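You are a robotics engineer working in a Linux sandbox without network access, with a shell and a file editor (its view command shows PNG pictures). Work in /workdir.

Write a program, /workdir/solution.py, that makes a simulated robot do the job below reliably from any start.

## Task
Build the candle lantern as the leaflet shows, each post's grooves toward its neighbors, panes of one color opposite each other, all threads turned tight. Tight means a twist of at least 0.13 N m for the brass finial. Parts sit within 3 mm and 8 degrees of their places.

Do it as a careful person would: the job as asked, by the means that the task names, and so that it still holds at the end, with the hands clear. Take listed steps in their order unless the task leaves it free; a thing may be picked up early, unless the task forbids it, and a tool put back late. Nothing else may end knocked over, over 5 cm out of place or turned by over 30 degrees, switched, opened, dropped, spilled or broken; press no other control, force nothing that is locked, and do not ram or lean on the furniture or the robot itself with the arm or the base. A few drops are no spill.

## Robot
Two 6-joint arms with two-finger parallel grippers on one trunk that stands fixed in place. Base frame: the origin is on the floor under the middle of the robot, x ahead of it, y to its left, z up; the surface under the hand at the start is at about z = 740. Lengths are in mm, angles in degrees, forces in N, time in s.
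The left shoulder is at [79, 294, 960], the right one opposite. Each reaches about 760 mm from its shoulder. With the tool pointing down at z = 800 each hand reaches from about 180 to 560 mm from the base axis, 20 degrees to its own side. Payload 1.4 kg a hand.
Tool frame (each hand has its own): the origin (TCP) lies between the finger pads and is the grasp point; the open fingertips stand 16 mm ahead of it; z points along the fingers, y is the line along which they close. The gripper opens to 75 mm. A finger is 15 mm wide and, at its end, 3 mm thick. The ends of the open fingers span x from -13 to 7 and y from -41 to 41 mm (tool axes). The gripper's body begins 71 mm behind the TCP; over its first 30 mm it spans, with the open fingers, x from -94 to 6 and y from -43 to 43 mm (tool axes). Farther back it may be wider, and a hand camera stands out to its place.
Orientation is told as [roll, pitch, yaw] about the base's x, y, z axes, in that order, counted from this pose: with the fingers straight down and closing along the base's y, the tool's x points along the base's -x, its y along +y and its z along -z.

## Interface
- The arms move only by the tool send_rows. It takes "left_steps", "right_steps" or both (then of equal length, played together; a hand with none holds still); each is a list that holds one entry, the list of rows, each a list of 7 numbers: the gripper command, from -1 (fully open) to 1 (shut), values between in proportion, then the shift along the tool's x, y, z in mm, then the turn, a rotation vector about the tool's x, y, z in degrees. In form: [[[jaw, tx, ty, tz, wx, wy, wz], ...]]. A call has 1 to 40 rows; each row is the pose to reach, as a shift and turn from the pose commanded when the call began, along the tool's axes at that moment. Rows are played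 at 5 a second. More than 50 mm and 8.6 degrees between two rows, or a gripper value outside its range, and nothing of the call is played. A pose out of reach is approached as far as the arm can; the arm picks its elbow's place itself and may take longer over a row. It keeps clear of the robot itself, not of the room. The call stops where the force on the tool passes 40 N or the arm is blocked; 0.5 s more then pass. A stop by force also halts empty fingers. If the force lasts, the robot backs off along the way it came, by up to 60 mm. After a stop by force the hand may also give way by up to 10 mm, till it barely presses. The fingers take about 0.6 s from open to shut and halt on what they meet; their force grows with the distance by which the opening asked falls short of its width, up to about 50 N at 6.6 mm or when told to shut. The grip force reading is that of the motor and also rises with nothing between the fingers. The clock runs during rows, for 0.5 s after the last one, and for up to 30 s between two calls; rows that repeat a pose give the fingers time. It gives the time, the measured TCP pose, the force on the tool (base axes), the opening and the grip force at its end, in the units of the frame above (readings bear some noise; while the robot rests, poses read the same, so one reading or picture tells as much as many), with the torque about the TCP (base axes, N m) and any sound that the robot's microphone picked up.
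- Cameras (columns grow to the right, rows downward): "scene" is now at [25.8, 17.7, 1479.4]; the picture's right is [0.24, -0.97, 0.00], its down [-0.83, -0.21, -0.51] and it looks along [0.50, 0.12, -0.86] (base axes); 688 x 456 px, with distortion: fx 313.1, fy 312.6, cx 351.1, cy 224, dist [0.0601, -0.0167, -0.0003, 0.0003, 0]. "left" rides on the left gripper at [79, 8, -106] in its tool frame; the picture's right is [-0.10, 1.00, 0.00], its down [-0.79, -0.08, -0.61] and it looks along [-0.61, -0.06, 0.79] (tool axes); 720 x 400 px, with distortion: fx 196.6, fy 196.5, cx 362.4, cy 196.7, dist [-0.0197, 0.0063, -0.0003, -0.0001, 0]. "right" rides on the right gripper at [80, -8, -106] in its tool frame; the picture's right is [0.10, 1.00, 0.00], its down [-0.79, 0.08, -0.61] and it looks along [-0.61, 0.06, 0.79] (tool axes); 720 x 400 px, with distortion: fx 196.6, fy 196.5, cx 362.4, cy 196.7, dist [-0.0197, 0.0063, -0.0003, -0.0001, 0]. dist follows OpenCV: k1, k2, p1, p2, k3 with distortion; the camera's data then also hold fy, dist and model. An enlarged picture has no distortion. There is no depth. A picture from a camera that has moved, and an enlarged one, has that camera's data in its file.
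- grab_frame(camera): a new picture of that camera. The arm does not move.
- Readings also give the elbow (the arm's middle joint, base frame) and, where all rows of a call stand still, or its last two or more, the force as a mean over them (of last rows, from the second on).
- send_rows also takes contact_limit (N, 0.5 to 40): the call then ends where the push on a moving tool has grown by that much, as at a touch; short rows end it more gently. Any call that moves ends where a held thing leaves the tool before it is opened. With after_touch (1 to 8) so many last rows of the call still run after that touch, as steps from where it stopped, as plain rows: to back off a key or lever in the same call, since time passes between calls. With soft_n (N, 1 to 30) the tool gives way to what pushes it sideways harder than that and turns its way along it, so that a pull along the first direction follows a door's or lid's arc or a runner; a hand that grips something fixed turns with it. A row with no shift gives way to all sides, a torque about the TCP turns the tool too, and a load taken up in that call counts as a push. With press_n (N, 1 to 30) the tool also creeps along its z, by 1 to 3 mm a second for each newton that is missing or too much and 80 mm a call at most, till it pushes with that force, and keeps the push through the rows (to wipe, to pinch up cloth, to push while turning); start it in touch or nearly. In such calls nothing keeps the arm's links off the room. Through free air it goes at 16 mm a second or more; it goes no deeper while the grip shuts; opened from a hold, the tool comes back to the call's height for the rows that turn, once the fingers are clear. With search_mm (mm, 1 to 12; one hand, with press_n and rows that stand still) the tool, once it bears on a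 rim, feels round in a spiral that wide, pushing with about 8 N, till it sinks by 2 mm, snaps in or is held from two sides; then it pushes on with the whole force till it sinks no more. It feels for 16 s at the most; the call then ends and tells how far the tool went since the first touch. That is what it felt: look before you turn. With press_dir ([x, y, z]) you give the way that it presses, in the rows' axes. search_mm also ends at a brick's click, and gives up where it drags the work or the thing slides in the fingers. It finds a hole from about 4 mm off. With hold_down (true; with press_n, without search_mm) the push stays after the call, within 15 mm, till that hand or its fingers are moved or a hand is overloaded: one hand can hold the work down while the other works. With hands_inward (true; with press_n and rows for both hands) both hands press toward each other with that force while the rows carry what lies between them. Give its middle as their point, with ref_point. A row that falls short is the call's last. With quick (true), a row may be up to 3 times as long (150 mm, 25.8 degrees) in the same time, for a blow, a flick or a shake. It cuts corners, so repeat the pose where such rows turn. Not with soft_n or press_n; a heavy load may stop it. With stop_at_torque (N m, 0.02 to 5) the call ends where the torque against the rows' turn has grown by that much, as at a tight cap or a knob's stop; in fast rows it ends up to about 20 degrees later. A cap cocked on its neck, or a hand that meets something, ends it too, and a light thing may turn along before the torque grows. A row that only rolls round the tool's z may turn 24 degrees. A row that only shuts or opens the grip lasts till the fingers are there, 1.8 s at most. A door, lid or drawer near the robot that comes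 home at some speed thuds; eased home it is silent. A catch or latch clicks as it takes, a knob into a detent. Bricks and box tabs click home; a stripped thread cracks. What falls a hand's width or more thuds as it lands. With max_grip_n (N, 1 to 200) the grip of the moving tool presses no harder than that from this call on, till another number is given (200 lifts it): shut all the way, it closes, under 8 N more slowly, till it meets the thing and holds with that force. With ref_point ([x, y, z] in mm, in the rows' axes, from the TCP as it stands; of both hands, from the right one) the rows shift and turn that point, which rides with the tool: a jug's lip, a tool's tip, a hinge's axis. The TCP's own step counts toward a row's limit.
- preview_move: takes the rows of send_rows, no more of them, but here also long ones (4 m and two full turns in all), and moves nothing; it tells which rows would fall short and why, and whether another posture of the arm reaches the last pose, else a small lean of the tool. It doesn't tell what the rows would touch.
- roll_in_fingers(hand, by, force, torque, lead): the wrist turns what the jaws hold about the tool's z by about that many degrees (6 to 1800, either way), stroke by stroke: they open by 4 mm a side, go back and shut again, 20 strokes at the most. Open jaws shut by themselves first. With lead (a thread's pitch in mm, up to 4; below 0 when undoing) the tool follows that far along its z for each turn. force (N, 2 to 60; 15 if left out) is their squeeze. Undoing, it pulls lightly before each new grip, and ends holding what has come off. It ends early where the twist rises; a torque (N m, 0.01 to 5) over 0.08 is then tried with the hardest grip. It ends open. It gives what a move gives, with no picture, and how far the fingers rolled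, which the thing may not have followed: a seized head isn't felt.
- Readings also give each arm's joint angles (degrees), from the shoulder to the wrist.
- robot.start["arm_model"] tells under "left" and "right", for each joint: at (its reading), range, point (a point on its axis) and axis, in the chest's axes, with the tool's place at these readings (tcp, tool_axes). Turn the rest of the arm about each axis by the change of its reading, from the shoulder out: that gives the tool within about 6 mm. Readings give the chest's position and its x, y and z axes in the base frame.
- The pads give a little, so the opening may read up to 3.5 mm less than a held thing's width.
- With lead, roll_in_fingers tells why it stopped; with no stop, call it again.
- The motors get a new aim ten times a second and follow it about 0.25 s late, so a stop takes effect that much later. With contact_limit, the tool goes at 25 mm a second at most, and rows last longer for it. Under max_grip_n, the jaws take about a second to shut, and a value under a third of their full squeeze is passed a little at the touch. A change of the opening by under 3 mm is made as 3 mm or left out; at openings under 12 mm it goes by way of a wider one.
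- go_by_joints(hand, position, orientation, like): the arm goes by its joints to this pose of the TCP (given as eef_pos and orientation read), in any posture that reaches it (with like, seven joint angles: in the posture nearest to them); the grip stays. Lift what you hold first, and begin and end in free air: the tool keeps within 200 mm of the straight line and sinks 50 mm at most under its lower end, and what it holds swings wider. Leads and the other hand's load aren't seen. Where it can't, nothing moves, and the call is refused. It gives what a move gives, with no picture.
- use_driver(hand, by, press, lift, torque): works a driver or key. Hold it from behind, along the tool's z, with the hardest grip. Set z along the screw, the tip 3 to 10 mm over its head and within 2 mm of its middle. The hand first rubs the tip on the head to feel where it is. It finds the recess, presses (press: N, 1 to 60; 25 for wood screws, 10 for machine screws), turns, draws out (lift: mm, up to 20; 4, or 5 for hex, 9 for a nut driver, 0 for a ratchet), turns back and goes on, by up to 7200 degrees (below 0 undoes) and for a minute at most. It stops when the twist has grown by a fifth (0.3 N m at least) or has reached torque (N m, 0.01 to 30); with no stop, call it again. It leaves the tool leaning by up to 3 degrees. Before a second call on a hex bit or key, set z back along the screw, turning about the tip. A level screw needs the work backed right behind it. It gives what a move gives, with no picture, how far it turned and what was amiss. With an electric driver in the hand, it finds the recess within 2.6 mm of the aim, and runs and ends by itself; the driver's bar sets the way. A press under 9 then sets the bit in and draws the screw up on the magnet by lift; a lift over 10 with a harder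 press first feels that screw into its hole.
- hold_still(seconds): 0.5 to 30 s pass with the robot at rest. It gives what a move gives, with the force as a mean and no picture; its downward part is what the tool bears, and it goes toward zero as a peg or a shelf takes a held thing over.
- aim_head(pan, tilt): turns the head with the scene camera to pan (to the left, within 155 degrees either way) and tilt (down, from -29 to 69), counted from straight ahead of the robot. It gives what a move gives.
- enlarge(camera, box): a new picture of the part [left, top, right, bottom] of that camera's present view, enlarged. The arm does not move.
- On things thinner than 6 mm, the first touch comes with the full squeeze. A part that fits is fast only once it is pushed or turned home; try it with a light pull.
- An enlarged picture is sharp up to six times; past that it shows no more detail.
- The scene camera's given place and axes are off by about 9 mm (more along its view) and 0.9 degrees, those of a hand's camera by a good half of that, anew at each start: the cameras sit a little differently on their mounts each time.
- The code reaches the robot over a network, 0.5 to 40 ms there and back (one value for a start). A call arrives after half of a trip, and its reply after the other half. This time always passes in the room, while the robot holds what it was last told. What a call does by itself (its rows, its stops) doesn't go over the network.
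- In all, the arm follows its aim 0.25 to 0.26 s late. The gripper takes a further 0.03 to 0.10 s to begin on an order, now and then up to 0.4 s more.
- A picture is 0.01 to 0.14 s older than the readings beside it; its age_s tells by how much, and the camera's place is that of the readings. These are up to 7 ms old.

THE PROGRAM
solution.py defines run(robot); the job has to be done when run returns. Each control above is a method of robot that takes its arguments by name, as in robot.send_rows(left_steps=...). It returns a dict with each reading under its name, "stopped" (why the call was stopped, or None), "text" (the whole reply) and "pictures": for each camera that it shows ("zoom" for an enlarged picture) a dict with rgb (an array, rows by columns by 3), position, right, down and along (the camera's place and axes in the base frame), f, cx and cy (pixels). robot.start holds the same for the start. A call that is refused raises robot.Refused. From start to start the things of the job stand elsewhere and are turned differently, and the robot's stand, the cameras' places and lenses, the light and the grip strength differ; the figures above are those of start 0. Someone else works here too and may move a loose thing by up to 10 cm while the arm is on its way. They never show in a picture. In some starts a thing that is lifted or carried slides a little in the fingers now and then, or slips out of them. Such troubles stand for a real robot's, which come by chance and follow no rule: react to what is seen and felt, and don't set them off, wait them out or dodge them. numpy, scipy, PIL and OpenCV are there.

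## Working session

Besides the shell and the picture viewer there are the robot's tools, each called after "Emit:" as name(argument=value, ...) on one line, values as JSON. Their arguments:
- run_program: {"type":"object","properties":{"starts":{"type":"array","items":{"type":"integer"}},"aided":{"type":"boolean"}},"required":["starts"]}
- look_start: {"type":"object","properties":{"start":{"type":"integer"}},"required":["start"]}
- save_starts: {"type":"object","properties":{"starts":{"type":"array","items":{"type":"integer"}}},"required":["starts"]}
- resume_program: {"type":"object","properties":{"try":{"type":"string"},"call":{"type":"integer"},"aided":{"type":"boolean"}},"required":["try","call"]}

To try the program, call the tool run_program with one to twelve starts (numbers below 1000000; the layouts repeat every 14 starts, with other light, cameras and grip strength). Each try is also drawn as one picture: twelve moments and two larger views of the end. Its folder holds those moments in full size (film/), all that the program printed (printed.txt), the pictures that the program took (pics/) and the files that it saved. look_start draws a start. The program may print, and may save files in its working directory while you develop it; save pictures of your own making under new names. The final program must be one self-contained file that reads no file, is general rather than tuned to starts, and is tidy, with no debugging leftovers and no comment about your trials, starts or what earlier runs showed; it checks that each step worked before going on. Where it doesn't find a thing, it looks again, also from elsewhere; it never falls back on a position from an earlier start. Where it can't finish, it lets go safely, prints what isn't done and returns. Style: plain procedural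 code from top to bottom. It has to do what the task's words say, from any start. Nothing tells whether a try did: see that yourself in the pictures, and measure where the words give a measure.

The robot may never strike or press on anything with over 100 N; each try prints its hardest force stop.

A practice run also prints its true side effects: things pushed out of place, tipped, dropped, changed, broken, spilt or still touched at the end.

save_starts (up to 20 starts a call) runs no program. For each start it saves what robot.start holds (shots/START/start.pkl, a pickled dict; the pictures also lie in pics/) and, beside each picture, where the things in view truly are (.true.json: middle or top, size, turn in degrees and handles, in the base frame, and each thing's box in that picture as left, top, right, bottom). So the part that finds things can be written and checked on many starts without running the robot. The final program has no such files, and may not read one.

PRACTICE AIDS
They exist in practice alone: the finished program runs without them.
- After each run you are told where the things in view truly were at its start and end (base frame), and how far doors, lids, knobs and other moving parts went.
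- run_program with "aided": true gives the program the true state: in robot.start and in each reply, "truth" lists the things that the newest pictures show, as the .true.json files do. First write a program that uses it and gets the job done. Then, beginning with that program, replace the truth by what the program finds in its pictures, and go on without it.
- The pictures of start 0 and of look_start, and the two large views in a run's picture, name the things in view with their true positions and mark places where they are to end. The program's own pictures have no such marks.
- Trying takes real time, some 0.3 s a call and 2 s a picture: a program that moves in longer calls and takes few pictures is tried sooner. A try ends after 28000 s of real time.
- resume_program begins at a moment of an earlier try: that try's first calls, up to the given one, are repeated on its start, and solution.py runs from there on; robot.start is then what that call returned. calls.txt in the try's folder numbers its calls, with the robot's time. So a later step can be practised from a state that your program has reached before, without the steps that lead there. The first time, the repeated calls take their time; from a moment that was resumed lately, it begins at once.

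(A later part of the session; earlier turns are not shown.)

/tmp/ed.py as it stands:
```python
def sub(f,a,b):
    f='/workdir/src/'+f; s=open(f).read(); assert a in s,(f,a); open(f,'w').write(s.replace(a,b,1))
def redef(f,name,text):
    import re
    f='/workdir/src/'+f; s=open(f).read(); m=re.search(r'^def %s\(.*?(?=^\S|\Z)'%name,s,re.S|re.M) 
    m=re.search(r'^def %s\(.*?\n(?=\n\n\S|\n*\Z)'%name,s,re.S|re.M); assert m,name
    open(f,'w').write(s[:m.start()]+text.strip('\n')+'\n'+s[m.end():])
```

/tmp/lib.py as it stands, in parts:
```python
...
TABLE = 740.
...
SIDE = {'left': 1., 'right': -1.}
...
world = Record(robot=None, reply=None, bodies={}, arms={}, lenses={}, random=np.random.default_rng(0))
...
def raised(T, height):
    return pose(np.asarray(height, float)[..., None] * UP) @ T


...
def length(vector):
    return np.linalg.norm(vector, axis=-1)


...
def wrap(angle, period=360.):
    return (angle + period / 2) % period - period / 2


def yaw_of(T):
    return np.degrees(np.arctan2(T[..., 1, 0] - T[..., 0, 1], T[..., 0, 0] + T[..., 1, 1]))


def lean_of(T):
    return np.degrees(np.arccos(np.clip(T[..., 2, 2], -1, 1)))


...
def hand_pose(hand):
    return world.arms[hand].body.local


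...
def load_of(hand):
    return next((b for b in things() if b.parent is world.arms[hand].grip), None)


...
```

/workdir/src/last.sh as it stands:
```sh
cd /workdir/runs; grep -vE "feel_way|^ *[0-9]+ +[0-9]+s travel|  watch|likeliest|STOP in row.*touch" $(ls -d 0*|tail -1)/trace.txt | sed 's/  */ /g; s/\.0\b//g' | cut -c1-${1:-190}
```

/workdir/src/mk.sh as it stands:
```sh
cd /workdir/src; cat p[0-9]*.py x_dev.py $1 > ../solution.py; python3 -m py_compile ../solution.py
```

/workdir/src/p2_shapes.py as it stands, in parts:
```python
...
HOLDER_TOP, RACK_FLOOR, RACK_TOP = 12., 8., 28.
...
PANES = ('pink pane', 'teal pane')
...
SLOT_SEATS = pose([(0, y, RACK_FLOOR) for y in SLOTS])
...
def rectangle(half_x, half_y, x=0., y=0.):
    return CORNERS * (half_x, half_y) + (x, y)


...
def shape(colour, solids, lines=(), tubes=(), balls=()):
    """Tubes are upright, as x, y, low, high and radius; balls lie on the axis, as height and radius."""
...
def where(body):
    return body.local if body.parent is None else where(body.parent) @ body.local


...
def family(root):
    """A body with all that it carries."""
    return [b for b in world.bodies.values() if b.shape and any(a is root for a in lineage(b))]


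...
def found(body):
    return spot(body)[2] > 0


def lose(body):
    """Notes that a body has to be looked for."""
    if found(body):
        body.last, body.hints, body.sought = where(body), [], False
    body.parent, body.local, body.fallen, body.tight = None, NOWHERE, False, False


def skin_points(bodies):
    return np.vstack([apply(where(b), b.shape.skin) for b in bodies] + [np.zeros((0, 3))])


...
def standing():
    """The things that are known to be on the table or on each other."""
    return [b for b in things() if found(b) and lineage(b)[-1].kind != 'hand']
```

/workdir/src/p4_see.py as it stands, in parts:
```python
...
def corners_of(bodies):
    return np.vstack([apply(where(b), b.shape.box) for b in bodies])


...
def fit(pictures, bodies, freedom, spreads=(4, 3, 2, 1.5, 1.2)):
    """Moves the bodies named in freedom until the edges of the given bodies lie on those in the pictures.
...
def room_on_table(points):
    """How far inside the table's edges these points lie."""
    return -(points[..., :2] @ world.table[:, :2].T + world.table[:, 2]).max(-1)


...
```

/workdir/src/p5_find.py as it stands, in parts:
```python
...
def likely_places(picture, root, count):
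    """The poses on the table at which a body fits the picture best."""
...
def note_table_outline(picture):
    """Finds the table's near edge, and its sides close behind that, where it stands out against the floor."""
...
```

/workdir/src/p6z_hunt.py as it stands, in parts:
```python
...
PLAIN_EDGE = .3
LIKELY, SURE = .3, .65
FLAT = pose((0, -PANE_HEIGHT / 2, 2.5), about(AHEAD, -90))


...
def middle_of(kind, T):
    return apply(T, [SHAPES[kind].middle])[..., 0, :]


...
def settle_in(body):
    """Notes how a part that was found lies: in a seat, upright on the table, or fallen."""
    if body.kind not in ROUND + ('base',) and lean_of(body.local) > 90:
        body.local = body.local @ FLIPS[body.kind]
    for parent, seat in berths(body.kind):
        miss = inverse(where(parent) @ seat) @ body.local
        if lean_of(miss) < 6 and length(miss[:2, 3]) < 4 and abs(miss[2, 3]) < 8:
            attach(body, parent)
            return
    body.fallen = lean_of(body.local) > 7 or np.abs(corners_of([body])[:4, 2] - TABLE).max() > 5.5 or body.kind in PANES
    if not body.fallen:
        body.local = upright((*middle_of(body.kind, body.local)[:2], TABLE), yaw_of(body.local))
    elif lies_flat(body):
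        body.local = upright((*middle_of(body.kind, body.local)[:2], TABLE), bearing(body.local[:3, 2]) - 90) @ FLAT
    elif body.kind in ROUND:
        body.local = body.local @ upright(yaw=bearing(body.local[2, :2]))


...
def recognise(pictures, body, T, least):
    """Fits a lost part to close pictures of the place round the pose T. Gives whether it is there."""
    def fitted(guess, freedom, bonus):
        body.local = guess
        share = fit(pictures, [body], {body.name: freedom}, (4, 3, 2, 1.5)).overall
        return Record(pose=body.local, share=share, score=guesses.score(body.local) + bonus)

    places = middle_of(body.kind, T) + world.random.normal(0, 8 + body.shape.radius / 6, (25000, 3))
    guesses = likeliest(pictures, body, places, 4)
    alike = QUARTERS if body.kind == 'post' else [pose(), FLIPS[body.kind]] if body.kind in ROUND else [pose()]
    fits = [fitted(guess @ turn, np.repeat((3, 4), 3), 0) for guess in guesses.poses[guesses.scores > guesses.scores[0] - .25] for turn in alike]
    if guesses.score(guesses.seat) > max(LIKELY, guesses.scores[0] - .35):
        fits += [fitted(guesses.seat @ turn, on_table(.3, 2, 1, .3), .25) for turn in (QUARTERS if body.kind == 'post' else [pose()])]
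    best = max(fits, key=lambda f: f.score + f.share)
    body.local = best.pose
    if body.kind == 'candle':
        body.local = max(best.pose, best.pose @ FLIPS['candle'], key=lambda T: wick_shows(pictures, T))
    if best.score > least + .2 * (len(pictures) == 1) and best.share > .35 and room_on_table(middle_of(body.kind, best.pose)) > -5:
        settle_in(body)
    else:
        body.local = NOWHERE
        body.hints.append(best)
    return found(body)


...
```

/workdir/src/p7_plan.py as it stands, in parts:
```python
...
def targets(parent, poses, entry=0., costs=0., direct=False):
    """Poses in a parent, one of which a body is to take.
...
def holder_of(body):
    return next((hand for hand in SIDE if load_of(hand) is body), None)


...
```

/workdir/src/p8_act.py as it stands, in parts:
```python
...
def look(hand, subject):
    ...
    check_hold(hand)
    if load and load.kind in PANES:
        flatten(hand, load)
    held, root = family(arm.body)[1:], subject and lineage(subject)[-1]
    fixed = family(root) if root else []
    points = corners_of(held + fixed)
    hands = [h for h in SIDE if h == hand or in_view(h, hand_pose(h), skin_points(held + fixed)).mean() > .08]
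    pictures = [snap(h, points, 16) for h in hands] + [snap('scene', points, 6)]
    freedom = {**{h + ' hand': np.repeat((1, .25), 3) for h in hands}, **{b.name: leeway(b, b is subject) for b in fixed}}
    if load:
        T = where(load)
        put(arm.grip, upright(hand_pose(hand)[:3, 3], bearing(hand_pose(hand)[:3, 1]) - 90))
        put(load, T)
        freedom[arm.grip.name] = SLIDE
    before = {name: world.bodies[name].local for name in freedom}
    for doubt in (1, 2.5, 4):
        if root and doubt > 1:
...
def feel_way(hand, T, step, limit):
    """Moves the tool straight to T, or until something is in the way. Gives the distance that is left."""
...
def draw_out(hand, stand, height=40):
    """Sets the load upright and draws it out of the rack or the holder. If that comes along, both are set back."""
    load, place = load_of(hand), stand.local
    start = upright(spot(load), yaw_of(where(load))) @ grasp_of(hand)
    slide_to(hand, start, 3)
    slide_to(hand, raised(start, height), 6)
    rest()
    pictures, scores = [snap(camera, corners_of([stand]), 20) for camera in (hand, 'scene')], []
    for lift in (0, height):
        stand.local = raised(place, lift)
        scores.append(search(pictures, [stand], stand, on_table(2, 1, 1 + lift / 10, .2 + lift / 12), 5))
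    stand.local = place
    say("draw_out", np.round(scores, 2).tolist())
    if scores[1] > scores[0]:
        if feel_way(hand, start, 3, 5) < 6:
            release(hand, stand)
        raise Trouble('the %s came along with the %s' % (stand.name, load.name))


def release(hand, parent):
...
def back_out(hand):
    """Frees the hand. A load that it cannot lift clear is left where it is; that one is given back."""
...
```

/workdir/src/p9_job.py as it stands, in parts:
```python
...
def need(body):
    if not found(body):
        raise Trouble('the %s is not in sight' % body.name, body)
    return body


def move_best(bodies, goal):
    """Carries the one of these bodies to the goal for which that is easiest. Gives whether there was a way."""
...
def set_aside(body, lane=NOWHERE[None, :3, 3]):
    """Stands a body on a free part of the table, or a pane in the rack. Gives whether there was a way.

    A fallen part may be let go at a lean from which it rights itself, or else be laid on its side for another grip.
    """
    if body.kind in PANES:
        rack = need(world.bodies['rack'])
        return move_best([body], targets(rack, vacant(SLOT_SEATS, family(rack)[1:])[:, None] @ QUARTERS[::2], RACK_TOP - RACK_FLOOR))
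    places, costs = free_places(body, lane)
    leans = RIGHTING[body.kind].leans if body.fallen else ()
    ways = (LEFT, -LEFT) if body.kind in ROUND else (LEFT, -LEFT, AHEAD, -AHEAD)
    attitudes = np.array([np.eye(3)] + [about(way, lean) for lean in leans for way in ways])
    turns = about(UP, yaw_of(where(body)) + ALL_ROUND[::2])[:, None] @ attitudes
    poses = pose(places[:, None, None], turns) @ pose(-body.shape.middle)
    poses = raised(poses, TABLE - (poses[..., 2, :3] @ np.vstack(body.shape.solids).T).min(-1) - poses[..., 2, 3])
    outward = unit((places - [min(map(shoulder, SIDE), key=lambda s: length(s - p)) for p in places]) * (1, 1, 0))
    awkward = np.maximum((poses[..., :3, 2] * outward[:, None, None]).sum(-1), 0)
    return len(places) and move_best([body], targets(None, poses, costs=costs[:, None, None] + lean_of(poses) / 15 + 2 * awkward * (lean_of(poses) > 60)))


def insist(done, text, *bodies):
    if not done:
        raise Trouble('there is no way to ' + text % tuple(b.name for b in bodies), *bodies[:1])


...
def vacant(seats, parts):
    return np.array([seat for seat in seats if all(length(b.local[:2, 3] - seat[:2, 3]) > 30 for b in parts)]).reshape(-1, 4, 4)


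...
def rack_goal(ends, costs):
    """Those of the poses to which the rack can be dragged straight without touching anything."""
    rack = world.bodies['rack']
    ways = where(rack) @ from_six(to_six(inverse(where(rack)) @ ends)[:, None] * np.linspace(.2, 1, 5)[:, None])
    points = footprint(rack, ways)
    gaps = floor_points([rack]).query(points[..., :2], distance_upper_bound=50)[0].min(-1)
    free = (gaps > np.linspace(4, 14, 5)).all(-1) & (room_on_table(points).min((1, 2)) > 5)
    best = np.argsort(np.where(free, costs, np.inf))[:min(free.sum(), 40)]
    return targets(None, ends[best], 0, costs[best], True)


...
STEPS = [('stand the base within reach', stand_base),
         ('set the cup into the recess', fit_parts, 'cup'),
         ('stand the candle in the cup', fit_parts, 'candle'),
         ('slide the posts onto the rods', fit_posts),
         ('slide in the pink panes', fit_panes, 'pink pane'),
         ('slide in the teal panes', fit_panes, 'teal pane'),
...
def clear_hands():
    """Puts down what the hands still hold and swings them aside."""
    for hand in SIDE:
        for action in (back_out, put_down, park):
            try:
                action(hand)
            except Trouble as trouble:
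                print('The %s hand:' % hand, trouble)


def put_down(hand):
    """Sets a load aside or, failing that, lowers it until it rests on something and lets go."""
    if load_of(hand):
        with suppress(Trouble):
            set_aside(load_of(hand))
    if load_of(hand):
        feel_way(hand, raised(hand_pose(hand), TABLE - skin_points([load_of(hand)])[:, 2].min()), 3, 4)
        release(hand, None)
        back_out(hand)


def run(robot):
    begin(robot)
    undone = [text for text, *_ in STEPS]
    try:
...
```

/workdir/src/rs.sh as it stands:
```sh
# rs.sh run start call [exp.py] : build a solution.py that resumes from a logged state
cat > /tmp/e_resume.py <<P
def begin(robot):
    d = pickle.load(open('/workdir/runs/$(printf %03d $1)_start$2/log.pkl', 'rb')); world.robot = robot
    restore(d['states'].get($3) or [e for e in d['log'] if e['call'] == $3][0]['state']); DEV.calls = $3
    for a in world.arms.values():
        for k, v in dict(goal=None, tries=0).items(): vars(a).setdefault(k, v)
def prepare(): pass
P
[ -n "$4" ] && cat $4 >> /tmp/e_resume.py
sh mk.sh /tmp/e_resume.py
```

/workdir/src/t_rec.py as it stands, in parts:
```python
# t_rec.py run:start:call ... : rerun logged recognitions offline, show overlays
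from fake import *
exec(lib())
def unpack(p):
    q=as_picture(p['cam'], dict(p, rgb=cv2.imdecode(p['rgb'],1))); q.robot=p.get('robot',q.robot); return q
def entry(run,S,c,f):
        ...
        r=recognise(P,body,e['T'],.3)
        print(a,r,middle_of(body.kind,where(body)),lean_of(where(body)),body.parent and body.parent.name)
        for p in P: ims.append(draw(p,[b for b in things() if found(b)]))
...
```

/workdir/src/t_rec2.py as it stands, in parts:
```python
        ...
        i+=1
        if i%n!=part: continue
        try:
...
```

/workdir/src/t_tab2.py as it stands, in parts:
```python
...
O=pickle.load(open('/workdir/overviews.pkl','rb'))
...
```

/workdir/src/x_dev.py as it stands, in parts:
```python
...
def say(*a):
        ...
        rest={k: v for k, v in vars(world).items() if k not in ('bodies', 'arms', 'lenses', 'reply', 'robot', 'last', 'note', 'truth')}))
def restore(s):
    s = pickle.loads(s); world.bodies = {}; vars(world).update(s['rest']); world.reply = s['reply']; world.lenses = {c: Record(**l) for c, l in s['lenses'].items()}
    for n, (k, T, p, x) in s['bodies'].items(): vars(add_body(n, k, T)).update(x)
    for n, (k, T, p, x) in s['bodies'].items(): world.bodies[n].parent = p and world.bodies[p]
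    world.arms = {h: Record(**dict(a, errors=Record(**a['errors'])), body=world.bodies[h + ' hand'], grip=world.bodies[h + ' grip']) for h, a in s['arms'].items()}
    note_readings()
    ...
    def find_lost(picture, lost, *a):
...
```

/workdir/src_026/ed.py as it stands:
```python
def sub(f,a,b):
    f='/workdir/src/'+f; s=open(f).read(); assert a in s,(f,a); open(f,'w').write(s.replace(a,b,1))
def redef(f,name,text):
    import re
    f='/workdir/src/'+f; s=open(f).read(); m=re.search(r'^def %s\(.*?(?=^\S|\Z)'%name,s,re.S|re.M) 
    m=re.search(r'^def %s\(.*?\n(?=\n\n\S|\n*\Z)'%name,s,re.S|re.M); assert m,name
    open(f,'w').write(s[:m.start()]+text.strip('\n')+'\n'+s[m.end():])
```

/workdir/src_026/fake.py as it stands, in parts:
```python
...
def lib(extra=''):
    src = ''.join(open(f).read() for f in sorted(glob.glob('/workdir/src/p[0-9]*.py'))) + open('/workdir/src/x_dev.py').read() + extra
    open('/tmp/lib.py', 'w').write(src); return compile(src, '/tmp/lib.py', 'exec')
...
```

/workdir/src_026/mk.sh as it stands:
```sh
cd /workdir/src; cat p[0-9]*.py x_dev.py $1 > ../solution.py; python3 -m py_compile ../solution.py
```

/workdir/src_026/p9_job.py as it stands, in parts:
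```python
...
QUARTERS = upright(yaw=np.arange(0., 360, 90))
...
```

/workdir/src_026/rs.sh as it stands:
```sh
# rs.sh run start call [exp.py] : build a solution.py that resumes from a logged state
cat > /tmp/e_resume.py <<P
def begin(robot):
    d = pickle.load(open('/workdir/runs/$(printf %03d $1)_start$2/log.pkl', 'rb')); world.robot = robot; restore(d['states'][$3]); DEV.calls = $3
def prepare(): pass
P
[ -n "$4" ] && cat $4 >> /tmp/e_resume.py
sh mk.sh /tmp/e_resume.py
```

```bash
cd /workdir/src; sed -n 105,126p p3_move.py; sed -n 141,311p p3_move.py
```

```text
def as_read(hand, joints):
    """Points on the hand and the middles of the arm's balls, where the robot itself takes them to be."""
    T, points = chain(hand, joints - deviation(hand, joints, world.arms[hand].errors))
    return apply(T, hand_shape(SIDE[hand], 60).skin[::11]), along_links(points)[..., 7:, :]


def surroundings(hand, ignore=(), postures=None):
    """Points on all that this arm must keep clear of. The other arm counts as it stands, or in these postures."""
    other, ball = OTHER[hand], skin_of(prism(circle(BALL, count=6), -BALL / 2, BALL / 2), 30)
    points = [skin_points(standing_but(ignore))]
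    middles = [(0, 0, z) for z in range(750, 1450, 50)] + [shoulder(h) - z * UP for h in SIDE for z in (0, 50, 100)]
    guarded = [NOWHERE[None, :3, 3]]
    for joints in [world.arms[other].joints] if postures is None else postures:
        move = tool_at(other, joints) @ inverse(hand_pose(other))
        points.append(apply(move, skin_points(family(world.arms[other].body))))
        middles += list(arm_balls(other, joints))
        skin, links = as_read(other, joints)
        guarded += [skin, (links[:, None] + ball).reshape(-1, 3)]
    points = np.vstack(points + [(np.array(middles)[:, None] + ball).reshape(-1, 3)])
    return Record(points=points, tree=cKDTree(points), guarded=cKDTree(np.vstack(guarded)))


def loaded_bulk(hand):
    arm = world.arms[hand]
    loads = [apply(inverse(hand_pose(hand)) @ where(b), b.shape.box) for b in family(arm.body)[1:]]
    return bulk(arm.body.shape.solids + loads)


def guard_gap(hand, joints, around):
    """How far the arm is from the zones round the pedestal and the other arm, which the robot will not enter."""
    skin, links = as_read(hand, joints)
    gaps = [(np.abs(skin) - PEDESTAL).max(-1).min(-1)]
    gaps += [around.guarded.query(p, distance_upper_bound=reach + 25)[0].min(-1) - reach for p, reach in ((skin, 54), (links, 54 + BALL))]
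    return np.min(gaps, 0)


def clearance(hand, joints, mover, around, most=30.):
    """For each set of joint angles, the gap between the arm and the table or the points around, up to most."""
    T = tool_at(hand, joints)
    height = apply(T, mover.corners)[..., 2].min(-1) - TABLE
    gaps = np.minimum(np.minimum(height + 3, 3 * height - 2), most)
    gaps = np.minimum(gaps, around.tree.query(arm_balls(hand, joints)[:, 8:], distance_upper_bound=BALL + most)[0].min(-1) - BALL)
    gaps = np.minimum(gaps, 3 * guard_gap(hand, joints, around))
    middles = apply(T, [(mover.low + mover.high) / 2])[:, 0]
    for i, near in enumerate(around.tree.query_ball_point(middles, length(mover.high - mover.low) / 2 + most)):
        points = apply(inverse(T[i]), around.points[near])
        points = points[((points > mover.low - most) & (points < mover.high + most)).all(-1)]
        if len(points):
            gaps[i] = min(gaps[i], (mover.faces[..., :3] @ points.T + mover.faces[..., 3:]).max(1).min())
    return gaps


def sweep(hand, joints):
    """The places of the tool, the camera side of the hand and the elbow: their travel measures a move."""
    T, points = chain(hand, joints)
    return np.concatenate([apply(T, [(0, 0, 0), (90, 0, -110), (-90, 0, -60)]), points[..., 1:2, :]], -2)


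def joint_steps(hand, start, end, step, turn=7.5):
    fine = start + (end - start) * np.linspace(0, 1, 13)[:, None]
    T = chain(hand, fine)[0]
    count = 12 * max(length(np.diff(sweep(hand, fine), axis=0)).max() / step,
                     length(to_six(inverse(T[:-1]) @ T[1:])[:, 3:]).max() / turn, 1e-3)
    count = int(np.ceil(count))
    return start + (end - start) * (np.arange(1, count + 1) / count)[:, None]


def hazard(hand, ways):
    """A cost for carrying the load through joint angles. It grows where that would fall far, or off the table, if it slipped."""
    shares = np.linspace(0, 1, 6)[:, None]
    joints = ways[..., :-1, None, :] * (1 - shares) + ways[..., 1:, None, :] * shares
    corners = apply(tool_at(hand, joints) @ inverse(grasp_of(hand)), load_of(hand).shape.box)
    middles, heights = corners.mean(-2), corners[..., 2].min(-1) - TABLE
    risks = 1 + np.maximum(heights - 75, 0) / 15 + np.maximum(70 - heights, 0) / 40 + np.maximum(80 - room_on_table(middles), 0) / 5
    steps = length(np.diff(middles, axis=-2)) + np.abs(np.diff(joints, axis=-2)).max(-1)
    return (steps * (risks[..., 1:] + risks[..., :-1])).sum((-1, -2))


def lessen_hazard(hand, way, passable):
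    """Bends a free way, point by point, so that the load stays low and over the table."""
    while len(way) < 6:
        k = length(np.diff(sweep(hand, way), axis=0)).max(-1).argmax()
        way = np.insert(way, k + 1, (way[k] + way[k + 1]) / 2, 0)
    for reach in (70, 50, 35, 25, 15):
        for k in range(1, len(way) - 1):
            bends = np.repeat(way[None, k - 1:k + 2], 80, 0)
            bends[1:, 1] += world.random.uniform(0, 1, (79, 1)) ** 2 * (way[world.random.choice((k - 1, k + 1), 79)] - way[k])
            bends[1:, 1] = joints_for(hand, pose(world.random.normal(0, (reach / 2, reach / 2, reach), (79, 3))) @ tool_at(hand, bends[1:, 1]))
            gains = hazard(hand, bends[0]) - hazard(hand, bends)
            better = np.flatnonzero((slack(hand, bends[:, 1]) > 4) & (gains > 5))
            for before, bend, after in bends[better[np.argsort(-gains[better])]][::len(better) // 5 + 1]:
                if passable(bend, after) and passable(before, bend):
                    way[k] = bend
                    break
    return way


def detour(hand, ends, free, passable):
    """The shortest passable way between two sets of joint angles through random ones, or None."""
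    for spread in (12, 25, 40):
        share = np.clip(world.random.uniform(-.3, 1.3, (90, 1)), 0, 1)
        vias = ends[0] + (ends[1] - ends[0]) * share + world.random.normal((0, -1, 0, 0, 0, 0), .7, (90, 6)) * spread
        vias = np.vstack([vias, *joints_for(hand, raised(tool_at(hand, ends), spread * np.array([[1], [3]])))])
        vias = vias[slack(hand, vias) > 2]
        nodes = np.vstack([ends, vias[free(vias)]])
        places = sweep(hand, nodes)
        cost = length(places[:, None] - places).max(-1) + np.abs(nodes[:, None] - nodes).max(-1) + 20
        cost[0, 1] = cost[1, 0] = np.inf
        checked = set()
        for _ in range(60):
            distance, before = dijkstra(cost, indices=1, return_predecessors=True)
            if np.isinf(distance[0]):
                break
            way = [0]
            while way[-1] != 1:
                way.append(before[way[-1]])
            for a, b in zip(way, way[1:]):
                if (a, b) not in checked and not passable(nodes[a], nodes[b]):
                    cost[a, b] = cost[b, a] = np.inf
                    break
                checked.add((a, b))
            else:
                return nodes[way]
    return None


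def find_route(hand, goal, margin):
    """The joint angles at the corners of a free way to the goal, or None."""
    start = world.arms[hand].joints
    mover, around = loaded_bulk(hand), surroundings(hand)
    ends = np.array([start, goal])
    end_gaps, end_sweeps = clearance(hand, ends, mover, around, margin), sweep(hand, ends)

    def free(joints):
        away = length(sweep(hand, joints)[:, None] - end_sweeps).max(-1)
        need = np.minimum((np.maximum(end_gaps, -1) - 2 + .15 * away).min(-1), margin)
        return clearance(hand, joints, mover, around, margin) >= need - 1e-6

    def passable(a, b):
        steps = joint_steps(hand, a, b, 14.)
        return all(free(steps[k::4]).all() for k in range(min(4, len(steps))))

    way = ends if passable(start, goal) else detour(hand, ends, free, passable)
    return lessen_hazard(hand, way, passable) if way is not None and load_of(hand) else way


def forget_drift(hand):
    """Drops the correction that the last look made to the arm's pose: it holds only near there."""
    arm = world.arms[hand]
    arm.errors = arm_errors(hand, arm.errors.values)
    note_readings()


def try_travel(hand, goal, margin):
    """Takes the arm to these joint angles, round all that is known. Gives whether it got there."""
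    for _ in range(2):
        forget_drift(hand)
        route = None if np.isnan(goal).any() else find_route(hand, goal, margin)
        if route is None:
            return False
        step = 30. if load_of(hand) else 45.
        stopped = play(hand, np.vstack([joint_steps(hand, a, b, step) for a, b in zip(route, route[1:])]))
        check_hold(hand)
        if not stopped:
            return True
        if stopped != 'it fell short' or length(world.arms[hand].force) > 10:
            raise Trouble('the %s arm was stopped: %s' % (hand, stopped))
    return False


def travel(hand, goal):
    if not (try_travel(hand, goal, 22) or try_travel(hand, goal, 12)):
        raise Trouble('no free way for the %s arm' % hand)


def park(hand):
    """Swings the arm aside, out of the way and out of the scene camera's view."""
    goal = joints_for(hand, tool(shoulder(hand) + (20, 270 * SIDE[hand], 90), 85 * SIDE[hand], 30))
    if np.abs(goal - world.arms[hand].joints).max() > 10:
        travel(hand, goal)


def park_both():
    """Parks the empty hand first; one that is boxed in has its turn after the other."""
    first, second = sorted(SIDE, key=lambda hand: load_of(hand) is not None)
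    try:
        park(first)
    except Trouble:
        park(second)
        park(first)
    park(second)
```

```bash
cd /workdir/src; cat > /tmp/e.py <<'E'
from ed import *
sub('p6z_hunt.py',"lean_of(body.local) > 7 or np.abs(corners_of([body])[:4, 2] - TABLE).max() > 5.5 or","lean_of(body.local) > (3 if body.shape.radius > 90 else 7) or abs(body.local[2, 3] - TABLE) > 4 or")
f='p9_job.py'
sub(f,'''    """Stands a body on a free part of the table, or a pane in the rack. Gives whether there was a way.
''','''    """Stands a body on a free part of the table, but a pane in the rack if it can. Gives whether there was a way.
''')
sub(f,'''    if body.kind in PANES:
        rack = need(world.bodies['rack'])
        return move_best([body], targets(rack, vacant(SLOT_SEATS, family(rack)[1:])[:, None] @ QUARTERS[::2], RACK_TOP - RACK_FLOOR))
''','''    rack = world.bodies['rack']
    if body.kind in PANES:
        slots = targets(rack, vacant(SLOT_SEATS, family(rack)[1:])[:, None] @ QUARTERS[::2], RACK_TOP - RACK_FLOOR)
        if found(rack) and move_best([body], slots):
            return True
        if not holder_of(body):
            return False
''')
redef(f,'put_down','''
def put_down(hand):
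    """Sets a load aside or, failing that, lowers it onto what is under it and lets go, though not beside the table."""
    for _ in range(2):
        with suppress(Trouble):
            if load_of(hand):
                set_aside(load_of(hand))
    load = load_of(hand)
    if load:
        insist(room_on_table(middle_of(load.kind, where(load))) > 30, 'let go of the %s safely', load)
        feel_way(hand, raised(hand_pose(hand), TABLE - skin_points([load])[:, 2].min()), 3, 4)
        release(hand, None)
        back_out(hand)
''')
sub('x_dev.py',"def restore(s):\n","def restore(s):\n")
sub('p8_act.py','''    say("draw_out", np.round(scores, 2).tolist())\n''','')
E
python3 - < /tmp/e.py
cat > t_fb.py <<'E'
# lose the base in logged overviews and find it again
from t_tab2 import *
for n in sorted(O):
    restore(O[n]['state']); p=unpack(O[n]['pic']); world.table = ConvexHull(rectangle(170, 400, 500, 50)).equations; note_table_outline(p); b=world.bodies['base']; T=where(b); lose(b); t=time.process_time()
    Ts=likely_places(p,b,4); o=['%.0f/%.0f'%(length(x[:2,3]-T[:2,3]),wrap(yaw_of(x)-yaw_of(T),90)) for x in Ts[:2]]
    if len(family(b))==1:
        b.dropped=True; L=[]; inspect=lambda body,G,least: L.append('%.0f/%.0f'%(length(middle_of('base',G)-middle_of('base',T)),lean_of(G))); say=print if T[2,3]<0 else say; find_lost(p,[b]); o+=['hunt']+L
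    print(n,len(family(b)),*o,'%.0fs'%(time.process_time()-t),flush=True)
E
OMP_NUM_THREADS=1 python3 t_fb.py & OMP_NUM_THREADS=1 python3 t_rec.py 50:118:450 50:118:655 50:118:489 45:94:264 45:94:257 50:119:440 50:115:490 50:119:734 50:119:854 50:114:576 50:118:844 50:113:413; wait
```

```text
50:118:450 True [276.8 -56.3 818.8] 0.04499935253474232 base
50:118:655 False [    0.     0. -9938.] 0.0 None
50:118:489 True [277.4 -56.4 817.9] 0.10520051446063707 base
45:94:264 True [643.7 -69.  813.8] 0.081702464882986 holder
45:94:257 True [643.5 -69.7 813.7] 0.18552949194977927 holder
50:119:440 True [371.5   6.  822.7] 0.38269716019171524 base
50:115:490 True [381.9 -33.  821.3] 0.18119822343269937 base
50:119:734 True [804.2 571.7 742.5] 89.99999999999999 None
50:119:854 True [795.  574.1 749.9] 83.75709520362066 None
50:114:576 True [353.6 289.3 817.2] 29.666903825001576 None
50:118:844 False [    0.     0. -9938.] 0.0 None
50:113:413 True [371.7  34.5 769.2] 89.98657236187059 NoneTraceback (most recent call last):
  File "/tmp/lib.py", line 485, in command
    reply = getattr(world.robot, name)(**arguments)
            ~~~~~~~^^^^^^^^^^^^^^^^^^^
AttributeError: 'NoneType' object has no attribute 'enlarge'

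During handling of the above exception, another exception occurred:

Traceback (most recent call last):
  File "/workdir/src/t_fb.py", line 7, in <module>
    b.dropped=True; L=[]; inspect=lambda body,G,least: L.append('%.0f/%.0f'%(length(middle_of('base',G)-middle_of('base',T)),lean_of(G))); say=print if T[2,3]<0 else say; find_lost(p,[b]); o+=['hunt']+L
                                                                                                                                                                           ~~~~~~~~~^^^^^^^
  File "/tmp/lib.py", line 1772, in find_lost
    inspect(body, T, SURE)
    ~~~~~~~^^^^^^^^^^^^^^^
  File "/tmp/lib.py", line 1716, in inspect
    before, body.local = snap('scene', region, 0), T
                         ~~~~^^^^^^^^^^^^^^^^^^^^
  File "/tmp/lib.py", line 833, in snap
    return as_picture(camera, enlarged(camera, *window(camera, points, pad)))
                              ~~~~~~~~^^^^^^^^^^^^^^^^^^^^^^^^^^^^^^^^^^^^^^
  File "/tmp/lib.py", line 828, in enlarged
    return command('enlarge', camera=camera, box=box.tolist())['pictures']['zoom']
           ~~~~~~~^^^^^^^^^^^^^^^^^^^^^^^^^^^^^^^^^^^^^^^^^^^^
  File "/tmp/lib.py", line 3033, in command
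    r = _command(name, **k); DEV.calls += 1
  File "/tmp/lib.py", line 486, in command
    except world.robot.Refused as refusal:
           ^^^^^^^^^^^^^^^^^^^
AttributeError: 'NoneType' object has no attribute 'Refused'
```

```bash
cd /workdir/src; sed -i 's/ inspect=lambda body,G,least/ import t_rec; t_rec.inspect=lambda body,G,least/; s/ say=print if T\[2,3\]<0 else say;//' t_fb.py; sed -i "s/body.parent and body.parent.name)$/body.parent and body.parent.name, [('%.2f %.2f'%(h.score,h.share),middle_of(body.kind,h.pose).round()) for h in body.hints])/" t_rec.py;  OMP_NUM_THREADS=1 python3 t_fb.py > /tmp/fb.txt 2>&1 & OMP_NUM_THREADS=1 python3 t_rec.py 50:118:655 50:118:844 50:118:851 50:118:1254; wait; cat /tmp/fb.txt
```

```text
50:118:655 True [277.4 -63.9 817.9] 7.157424330216885 None []
50:118:844 True [ 532.4 -458.1  802. ] 8.537736462515939e-07 None []
50:118:851 True [ 532.3 -463.6  802. ] 0.0 None []
50:118:1254 False [    0.     0. -9938.] 0.0 None [('0.62 0.34', array([ 532., -466.,  801.]))]
85 1 4/-5 289/-41 hunt 2/0 37/18 45/24 50/32 66/38 4s
86 1 6/2 27/-7 hunt 7/2 43/18 30/18 40/72 105/66 4s
87 2 4/-6 33/-6 0s
88 1 2/2 33/-16 hunt 8/2 25/14 69/63 47/31 47/39 4s
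89 15 7/4 45/4 2s
91 1 5/7 34/7 hunt 4/1 33/18 32/25 64/35 38/29 4s
93 12 6/-5 39/-23 2s
94 3 3/2 110/-7 0s
96 12 15/3 23/12 2s
97 1 2/-2 31/-2 hunt 1/0 31/23 40/74 63/34 4s
98 1 7/-0 26/-9 hunt 2/1 35/20 31/19 65/34 48/70 4s
99 1 3/-4 324/41 hunt 2/0 34/32 49/23 43/25 40/30 4s
100 1 5/2 29/11 hunt 2/0 46/23 34/6 135/79 112/68 4s
101 1 4/-0 32/-9 hunt 4/2 31/16 35/15 113/76 4s
102 1 7/2 354/-7 hunt 2/1 33/17 41/34 49/30 40/29 4s
104 1 3/3 39/-6 hunt 1/1 31/18 48/39 57/42 31/22 4s
105 1 5/-2 32/7 hunt 4/1 38/22 31/17 35/19 4s
107 2 2/4 35/-5 0s
108 1 354/3 318/3 hunt 10769/19 10767/28 10761/59 10773/35 10759/52 4s
109 1 1/-4 35/-4 hunt 2/1 37/50 35/25 38/21 42/27 4s
110 7 432/12 468/3 1s
111 1 1/3 36/3 hunt 22/18 42/27 46/37 91/50 45/25 4s
113 6 3/3 81/-6 1s
114 1 2/2 37/2 hunt 3/1 45/28 31/15 72/36 47/58 4s
115 2 3/3 34/3 0s
116 1 504/-6 466/-6 hunt 10765/12 10785/27 10795/66 10851/16 10784/39 4s
117 4 1/3 41/3 1s
118 2 4/2 28/-16 0s
119 1 5/-3 28/6 hunt 2/0 31/22 56/36 100/90 118/86 4s
120 4 4/3 40/3 1s
```

```bash
cd /workdir/src; cat > /tmp/e.py <<'E'
from ed import *
sub('p6z_hunt.py',"""    places = middle_of(body.kind, T) + world.random.normal(0, 8""","""    fit(pictures, standing(), {hand + ' hand': HAND_DRIFT for hand in SIDE}, (8, 6, 4, 3, 2))
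    places = middle_of(body.kind, T) + world.random.normal(0, 8""")
sub('p6z_hunt.py',"LIKELY, SURE = .3, .65\n","LIKELY, SURE = .3, .65\nHAND_DRIFT = np.repeat((1, .25), 3)\n")
sub('p8_act.py',"h + ' hand': np.repeat((1, .25), 3) for h in hands","h + ' hand': HAND_DRIFT for h in hands")
E
python3 - < /tmp/e.py; mkdir -p /tmp/old; cp /tmp/rec_?.* /tmp/old/; sed -i "s/        if i%n!=part: continue/        if i%n!=part or (('111' in d or '119' in d or '_start97' in d) and i%10>1): continue/" t_rec2.py; for p in 0 1; do OMP_NUM_THREADS=1 nohup python3 t_rec2.py $p 2 '050_*' '048_*' '045_*' > /tmp/rec_$p.txt 2>&1 & done; wait; cat > /tmp/cmp.py <<'E'
import pickle,numpy as np
L=lambda d:{(o['run'],o['call']):o for p in (0,1) for o in pickle.load(open(f'{d}/rec_{p}.pkl','rb'))}
A,B=L('/tmp/old'),L('/tmp')
for kind in ('post','cup','candle','finial','frame','pink pane'):
    K=[k for k in B if k in A and B[k]['kind']==kind and A[k]['score']>.45]
    print(kind,len(K),*['%.2f->%.2f'%(np.mean([A[k][f] for k in K]),np.mean([B[k][f] for k in K])) for f in ('score','share')])
    print('   worse',[(k[0][4:],k[1],round(A[k]['share'],2),round(B[k]['share'],2)) for k in K if B[k]['share']<A[k]['share']-.12])
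print('new high',[(k,B[k]['kind'],round(B[k]['score'],2),round(B[k]['share'],2),B[k]['parent']) for k in B if k in A and A[k]['score']<.45 and B[k]['score']>.45])
E
python3 /tmp/cmp.py; grep -c Error /tmp/rec_?.txt
```

```text
post 29 0.92->1.03 0.67->0.77
   worse [('start118', 295, np.float64(0.56), np.float64(0.39))]
cup 17 1.65->1.65 0.56->0.61
   worse [('start97', 354, np.float64(0.56), np.float64(0.34))]
candle 12 0.94->0.97 0.68->0.74
   worse []
finial 16 1.40->1.44 0.57->0.59
   worse [('start87', 978, np.float64(0.67), np.float64(0.53))]
frame 8 2.14->2.16 0.84->0.88
   worse []
pink pane 8 0.87->0.92 0.61->0.59
   worse []
new high [(('050_start111', 2162), 'finial', np.float64(0.45), np.float64(0.56), None)]
/tmp/rec_0.txt:0
/tmp/rec_1.txt:0
```

```bash
cd /workdir/src; cat > /tmp/x.py <<'E'
STEPS[:] = STEPS[:2]
E
sh rs.sh 50 116 120 /tmp/x.py
```

```text
(no output)
```

Emit:
resume_program(try="050_start116", call=120)

```text
start 116: the program ran to its end; ended at 775 s after 357 calls; force stops 0; side effects: none; picture: runs/055_start116/film.png
truly, at the start (base frame, mm): lantern base middle [572.0, 217.0, 820.0], turned -98.0 degrees; grooved post middle [498.0, 55.0, 814.0], turned -99.0 degrees; grooved post middle [490.0, 6.0, 814.0], turned -99.0 degrees; grooved post middle [482.0, -44.0, 814.0], turned -99.0 degrees; grooved post middle [475.0, -93.0, 814.0], turned -99.0 degrees; candle cup middle [394.0, 228.0, 749.0], turned 153.0 degrees; pillar candle middle [395.0, 352.0, 774.0], turned -137.0 degrees; pink pane middle [468.0, 434.0, 808.0], turned -91.0 degrees; teal pane middle [558.0, 432.0, 808.0], turned -91.0 degrees; pink pane middle [518.0, 433.0, 808.0], turned -91.0 degrees; teal pane middle [608.0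, 431.0, 808.0], turned -91.0 degrees; top frame middle [337.0, -47.0, 745.0], turned -100.0 degrees; brass finial middle [486.0, -163.0, 752.0], turned 43.0 degrees; brass finial middle [386.0, -275.0, 752.0], turned -130.0 degrees; brass finial middle [592.0, 104.0, 752.0], turned 13.0 degrees; brass finial middle [446.0, 127.0, 752.0], turned 101.0 degrees
truly, at the end (base frame, mm): lantern base middle [307.0, 9.0, 820.0], turned -179.0 degrees; grooved post middle [512.0, 49.0, 814.0], turned -102.0 degrees; grooved post middle [502.0, 0.0, 814.0], turned -102.0 degrees; grooved post middle [491.0, -49.0, 814.0], turned -102.0 degrees; grooved post middle [481.0, -98.0, 814.0], turned -102.0 degrees; candle cup middle [307.0, 10.0, 765.0], turned 112.0 degrees; pillar candle middle [395.0, 352.0, 774.0], turned -137.0 degrees; pink pane middle [468.0, 434.0, 808.0], turned -91.0 degrees; teal pane middle [558.0, 432.0, 808.0], turned -91.0 degrees; pink pane middle [518.0, 433.0, 808.0], turned -91.0 degrees; teal pane middle [608.0, 431.0, 808.0], turned -91.0 degrees; top frame middle [560.0, -323.0, 745.0], turned 110.0 degrees; brass finial middle [486.0, -163.0, 752.0], turned 43.0 degrees; brass finial middle [386.0, -275.0, 752.0], turned -130.0 degrees; brass finial middle [592.0, 104.0, 752.0], turned 13.0 degrees; brass finial middle [430.0, 114.0, 752.0], turned 101.0 degrees
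Trying again: the base is not in sight
```

```bash
cd /workdir/src; sh last.sh 170 | grep -v "feel_way\|travel\|watch\|STOP in row" | head -70
```

```text
 120 165s persist stand_base 
 120 165s regroup base 
 137 172s find_lost scene [('base', []), ('finial 1', [])]
 145 195s recognise base True [478.1 167.3 832.3] lean 13 fallen None score 1.81 TRUE []
 153 208s recognise finial 1 False TRUE []
 161 222s recognise finial 1 False TRUE []
 169 232s recognise finial 1 False TRUE []
 169 232s seek_from_above ['base', 'finial 1']
 177 253s find_lost right [('finial 1', [])]
 185 267s recognise finial 1 False TRUE []
 193 279s recognise finial 1 False TRUE []
 201 287s recognise finial 1 False TRUE []
 209 299s recognise finial 1 False TRUE []
 217 320s find_lost left [('finial 1', [])]
 225 334s recognise finial 1 False TRUE []
 233 343s recognise finial 1 False TRUE []
 241 363s find_lost left [('finial 1', [])]
 249 378s recognise finial 1 False TRUE []
 257 389s recognise finial 1 False TRUE []
 265 400s recognise finial 1 False TRUE []
 273 420s find_lost right [('finial 1', [])]
 281 435s recognise finial 1 False TRUE []
 289 446s recognise finial 1 False TRUE []
 297 456s recognise finial 1 False TRUE []
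 305 470s recognise finial 1 False TRUE []
 313 490s find_lost right [('finial 1', [])]
 322 508s recognise finial 1 False TRUE []
 331 530s find_lost left [('finial 1', [])]
 339 546s recognise finial 1 False TRUE []
 347 555s recognise finial 1 False TRUE []
 352 562s recognise finial 1 False TRUE []
 360 578s find_lost left [('finial 1', [])]
 368 594s recognise finial 1 False TRUE []
 376 616s find_lost left [('finial 1', [])]
 377 622s carry base left tilt 20 cost 0 to [310. 0. 740. 0. 0. 180.] real 604
 382 627s look l n2 base 0.95/1035 drift 0.9/0.2 off 1.3 at [475. 150.1 755.6 -11.1 -9.3 -99. ]
 387 635s take width 4.3
 389 644s ASTRAY [ 9. 4.3 2.2 -0.2 1.8 0.1] [38.9 20.3 96.3 44.9 88.6 -5.4] [38.3 20.5 96.8 45.8 88.8 -6.1] ["left joints allow a turn about the tool's z of: [110, -130]"
 390 645s ASTRAY [10. 4.3 3. -0.4 1.9 0.1] [38.9 20.3 96.3 44.9 88.6 -5.4] [38.3 20.5 97.1 45.7 89. -6. ] []
 405 664s recognise base True [368.8 -16. 824.7] lean 5 fallen None score 1.58 TRUE []
 405 664s carry base left tilt 20 cost 0.2 to [310. 0. 740. 0. 0. 0.] real 646
 411 676s look l n2 base 0.92/585 drift 0.3/0.1 off 0.7 at [374.2 -20.1 746.6 -4.7 -2.4 53.7]
 416 684s take width 4.3
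 430 709s recognise base True [303.6 8.4 819. ] lean 0 None score 1.73 TRUE []
 430 709s persist fit_parts 
 430 709s carry cup left tilt 25 cost 2.3 to [ 0. 0. 16. 0. 0. -15.] real 684
 436 720s look l n2 cup 0.85/374 drift 0.8/0.2 off 1.3 at [ 382.8 228.7 740. 0. 0. -150. ]
 441 727s take width 49
 449 740s look l n3 cup 0.81/155 base 0.91/1116 drift 0.6/0.1 off 1.3 slide [ -0.6 0.7 0.4 0. -155.2 0.6] miss [ 0.5 -2.3 153.2 -0. 0.3 -0. ]
 455 748s look l n3 cup 0.88/136 base 0.89/869 drift 0.6/0 off 0.6 slide [ -0. 0.1 0.2 0.1 -155.9 0.1] miss [-0.6 -0.8 19.3 0.3 0.3 -0. ]
 461 751s look l n3 cup 0.84/137 base 0.91/847 drift 1/0.1 off 0.1 slide [ -0. -0. 0.1 0.3 -156.1 0.2] miss [-0.4 -0.5 9. 0.1 -0.3 0. ]
 467 754s look l n3 cup 0.83/103 base 0.90/827 drift 1.4/0.1 off 0.2 slide [ 0.2 -0. 0.1 -0.1 -156.3 -0.2] miss [ 0.3 -0.1 0.4 0.1 -0.5 -0. ]
 474 762s look l n3 base 0.92/1125 cup 0.94/193 drift 1.1/0.1 off 0.3 at [ -0. -0.5 15.6 -0.1 0. -14.7]
 477 775s END real 743 cpu 133 MB 396
```

```bash
cd /workdir/src; awk '$1+0>=382 && $1+0<=431' /workdir/runs/055_start116/trace.txt | sed 's/  */ /g' | cut -c1-220; sed -n 46,100p p3_move.py
```

```text
 382 627s look l n2 base 0.95/1035 drift 0.9/0.2 off 1.3 at [475. 150.1 755.6 -11.1 -9.3 -99. ]
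 384 632s feel_way left 0.0 [-0.1 0.1 1.2]
 385 633s feel_way left 0.0 [-0.3 -0.2 0.4]
 387 635s take width 4.3
 389 644s ASTRAY [ 9. 4.3 2.2 -0.2 1.8 0.1] [38.9 20.3 96.3 44.9 88.6 -5.4] [38.3 20.5 96.8 45.8 88.8 -6.1] ["left joints allow a turn about the tool's z of: [110.0, -130.0]"]
 390 645s ASTRAY [10. 4.3 3. -0.4 1.9 0.1] [38.9 20.3 96.3 44.9 88.6 -5.4] [38.3 20.5 97.1 45.7 89. -6. ] []
 392 649s STOP in row 8 touch [-0.3 -0.6 -2.7]
 393 650s feel_way left 0.0 [-3. 1.8 3.3]
 394 653s STOP in row 9 touch [-0.2 -0.4 0.2]
 395 654s STOP in row 2 touch [ 0.1 0.8 -1.4]
 395 654s feel_way left 7.5 [ 0.1 0.8 -1.4]
 400 659s watch left dist 291 along 0.99
 402 664s watch right dist 252 along 0.99
 405 664s likeliest base 3 [1.59, 1.07, 0.96, 0.92] [368. -16. 825. 5.] [362. -47. 831. 12.] [378. 13. 834. 10.]
 405 664s recognise base True [368.8 -16. 824.7] lean 5 fallen None score 1.58 TRUE []
 405 664s carry base left tilt 20 cost 0.2 to [310. 0. 740. 0. 0. 0.] real 646
 411 676s look l n2 base 0.92/585 drift 0.3/0.1 off 0.7 at [374.2 -20.1 746.6 -4.7 -2.4 53.7]
 413 680s feel_way left 0.0 [ 0.1 0. -0.2]
 414 682s feel_way left 0.0 [ 0.1 0.2 -0.4]
 416 684s take width 4.3
 419 694s feel_way left 0.0 [ 0.3 0.3 -2.6]
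 420 696s STOP in row 5 touch [-1.4 0.2 -2.3]
 420 696s feel_way left 10.8 [-1.4 0.2 -2.3]
 425 704s watch left dist 243 along 0.97
 427 709s watch right dist 270 along 0.97
 430 709s likeliest base 3 [1.78, 1.03, 0.98, 0.95] [304. 8. 819. 0.] [303. 23. 845. 19.] [304. -23. 827. 8.]
 430 709s recognise base True [303.6 8.4 819. ] lean 0 None score 1.73 TRUE []
 430 709s persist fit_parts 
 430 709s carry cup left tilt 25 cost 2.3 to [ 0. 0. 16. 0. 0. -15.] real 684
def astray(hand, aim, give):
    miss = to_six(inverse(aim) @ read_pose(hand))
    return length(miss[:3]) > give or length(miss[3:]) > .8 * give


def play(hand, joints, give=10., **options):
    """Sends the arm through these true joint angles. Gives the reason if it was stopped, or fell short by more than give."""
    arm = world.arms[hand]
    if np.isnan(joints).any():
        raise Trouble('a pose is out of reach')
    poses = chain(hand, joints - deviation(hand, joints, arm.errors))[0]
    for first in range(0, len(poses), 40):
        part = poses[first:first + 40]
        rows = [[arm.jaw] + row for row in to_six(inverse(arm.aim) @ part).tolist()]
        stopped = command('send_rows', **{hand + '_steps': [rows]}, **options)['stopped']
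        if not stopped and astray(hand, part[-1], give):
            rest()
            stopped = 'it fell short' if astray(hand, part[-1], give) else None
        if stopped:
            note_stop(hand, part, stopped)
            return stopped
        arm.aim = part[-1]
    return None


def note_stop(hand, poses, reason):
    """After a stop the commanded pose is the measured one; after a touch that was asked for, it lies on the rows' line."""
    arm = world.arms[hand]
    ends = np.concatenate([arm.aim[None], poses])
    arm.aim, arm.rests = read_pose(hand), 1
    if 'as was asked' in reason:
        line = np.concatenate([ends[:1]] + [between(a, b, .3) for a, b in zip(ends, ends[1:])])[:, :3, 3]
        arm.aim[:3, 3] = line[length(line - arm.aim[:3, 3]).argmin()]


def settle(hand):
    """Lets the arm come to rest. Rows count from the commanded pose, which is not told: the readings refine it."""
    arm = world.arms[hand]
    rest()
    arm.rests = min(arm.rests + 1, 12)
    gain = np.repeat((max(1 / arm.rests, .6), 1 / arm.rests), 3)
    arm.aim = arm.aim @ from_six(gain * to_six(inverse(arm.aim) @ read_pose(hand)))


def glide(hand, T, step=20., **options):
    """Moves the tool along a straight line."""
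    return play(hand, joints_for(hand, between(aim_of(hand), T, step)), **options)


def set_jaws(hand, opening, rows=1, **options):
    arm = world.arms[hand]
    arm.jaw = float(np.clip(1 - 2 * opening / 75, -1, 1))
    command('send_rows', **{hand + '_steps': [[[arm.jaw, 0, 0, 0, 0, 0, 0]] * rows]}, **options)
```

View /workdir/runs/055_start116/film.png

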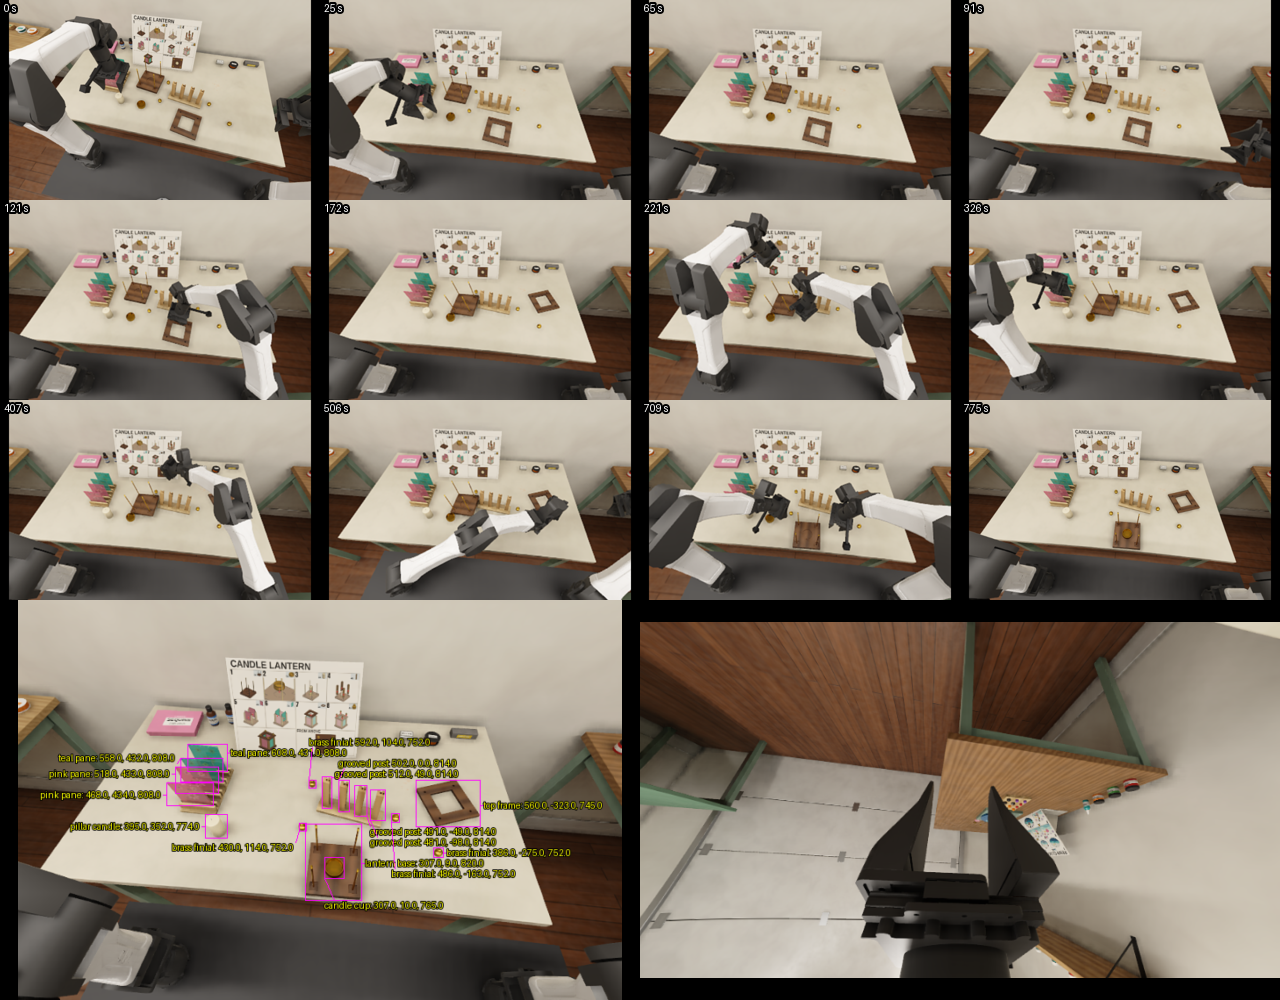

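```bash
cd /workdir/src
cat > /tmp/x.py <<'E'
STEPS[:] = STEPS[3:4]
_carry2 = carry; CNT = []
def carry(*a):
    CNT.append(1)
    if len(CNT) > 2: raise KeyError('enough')
    _carry2(*a)
E
sh rs.sh 50 118 399 /tmp/x.py
```

```text
(no output)
```

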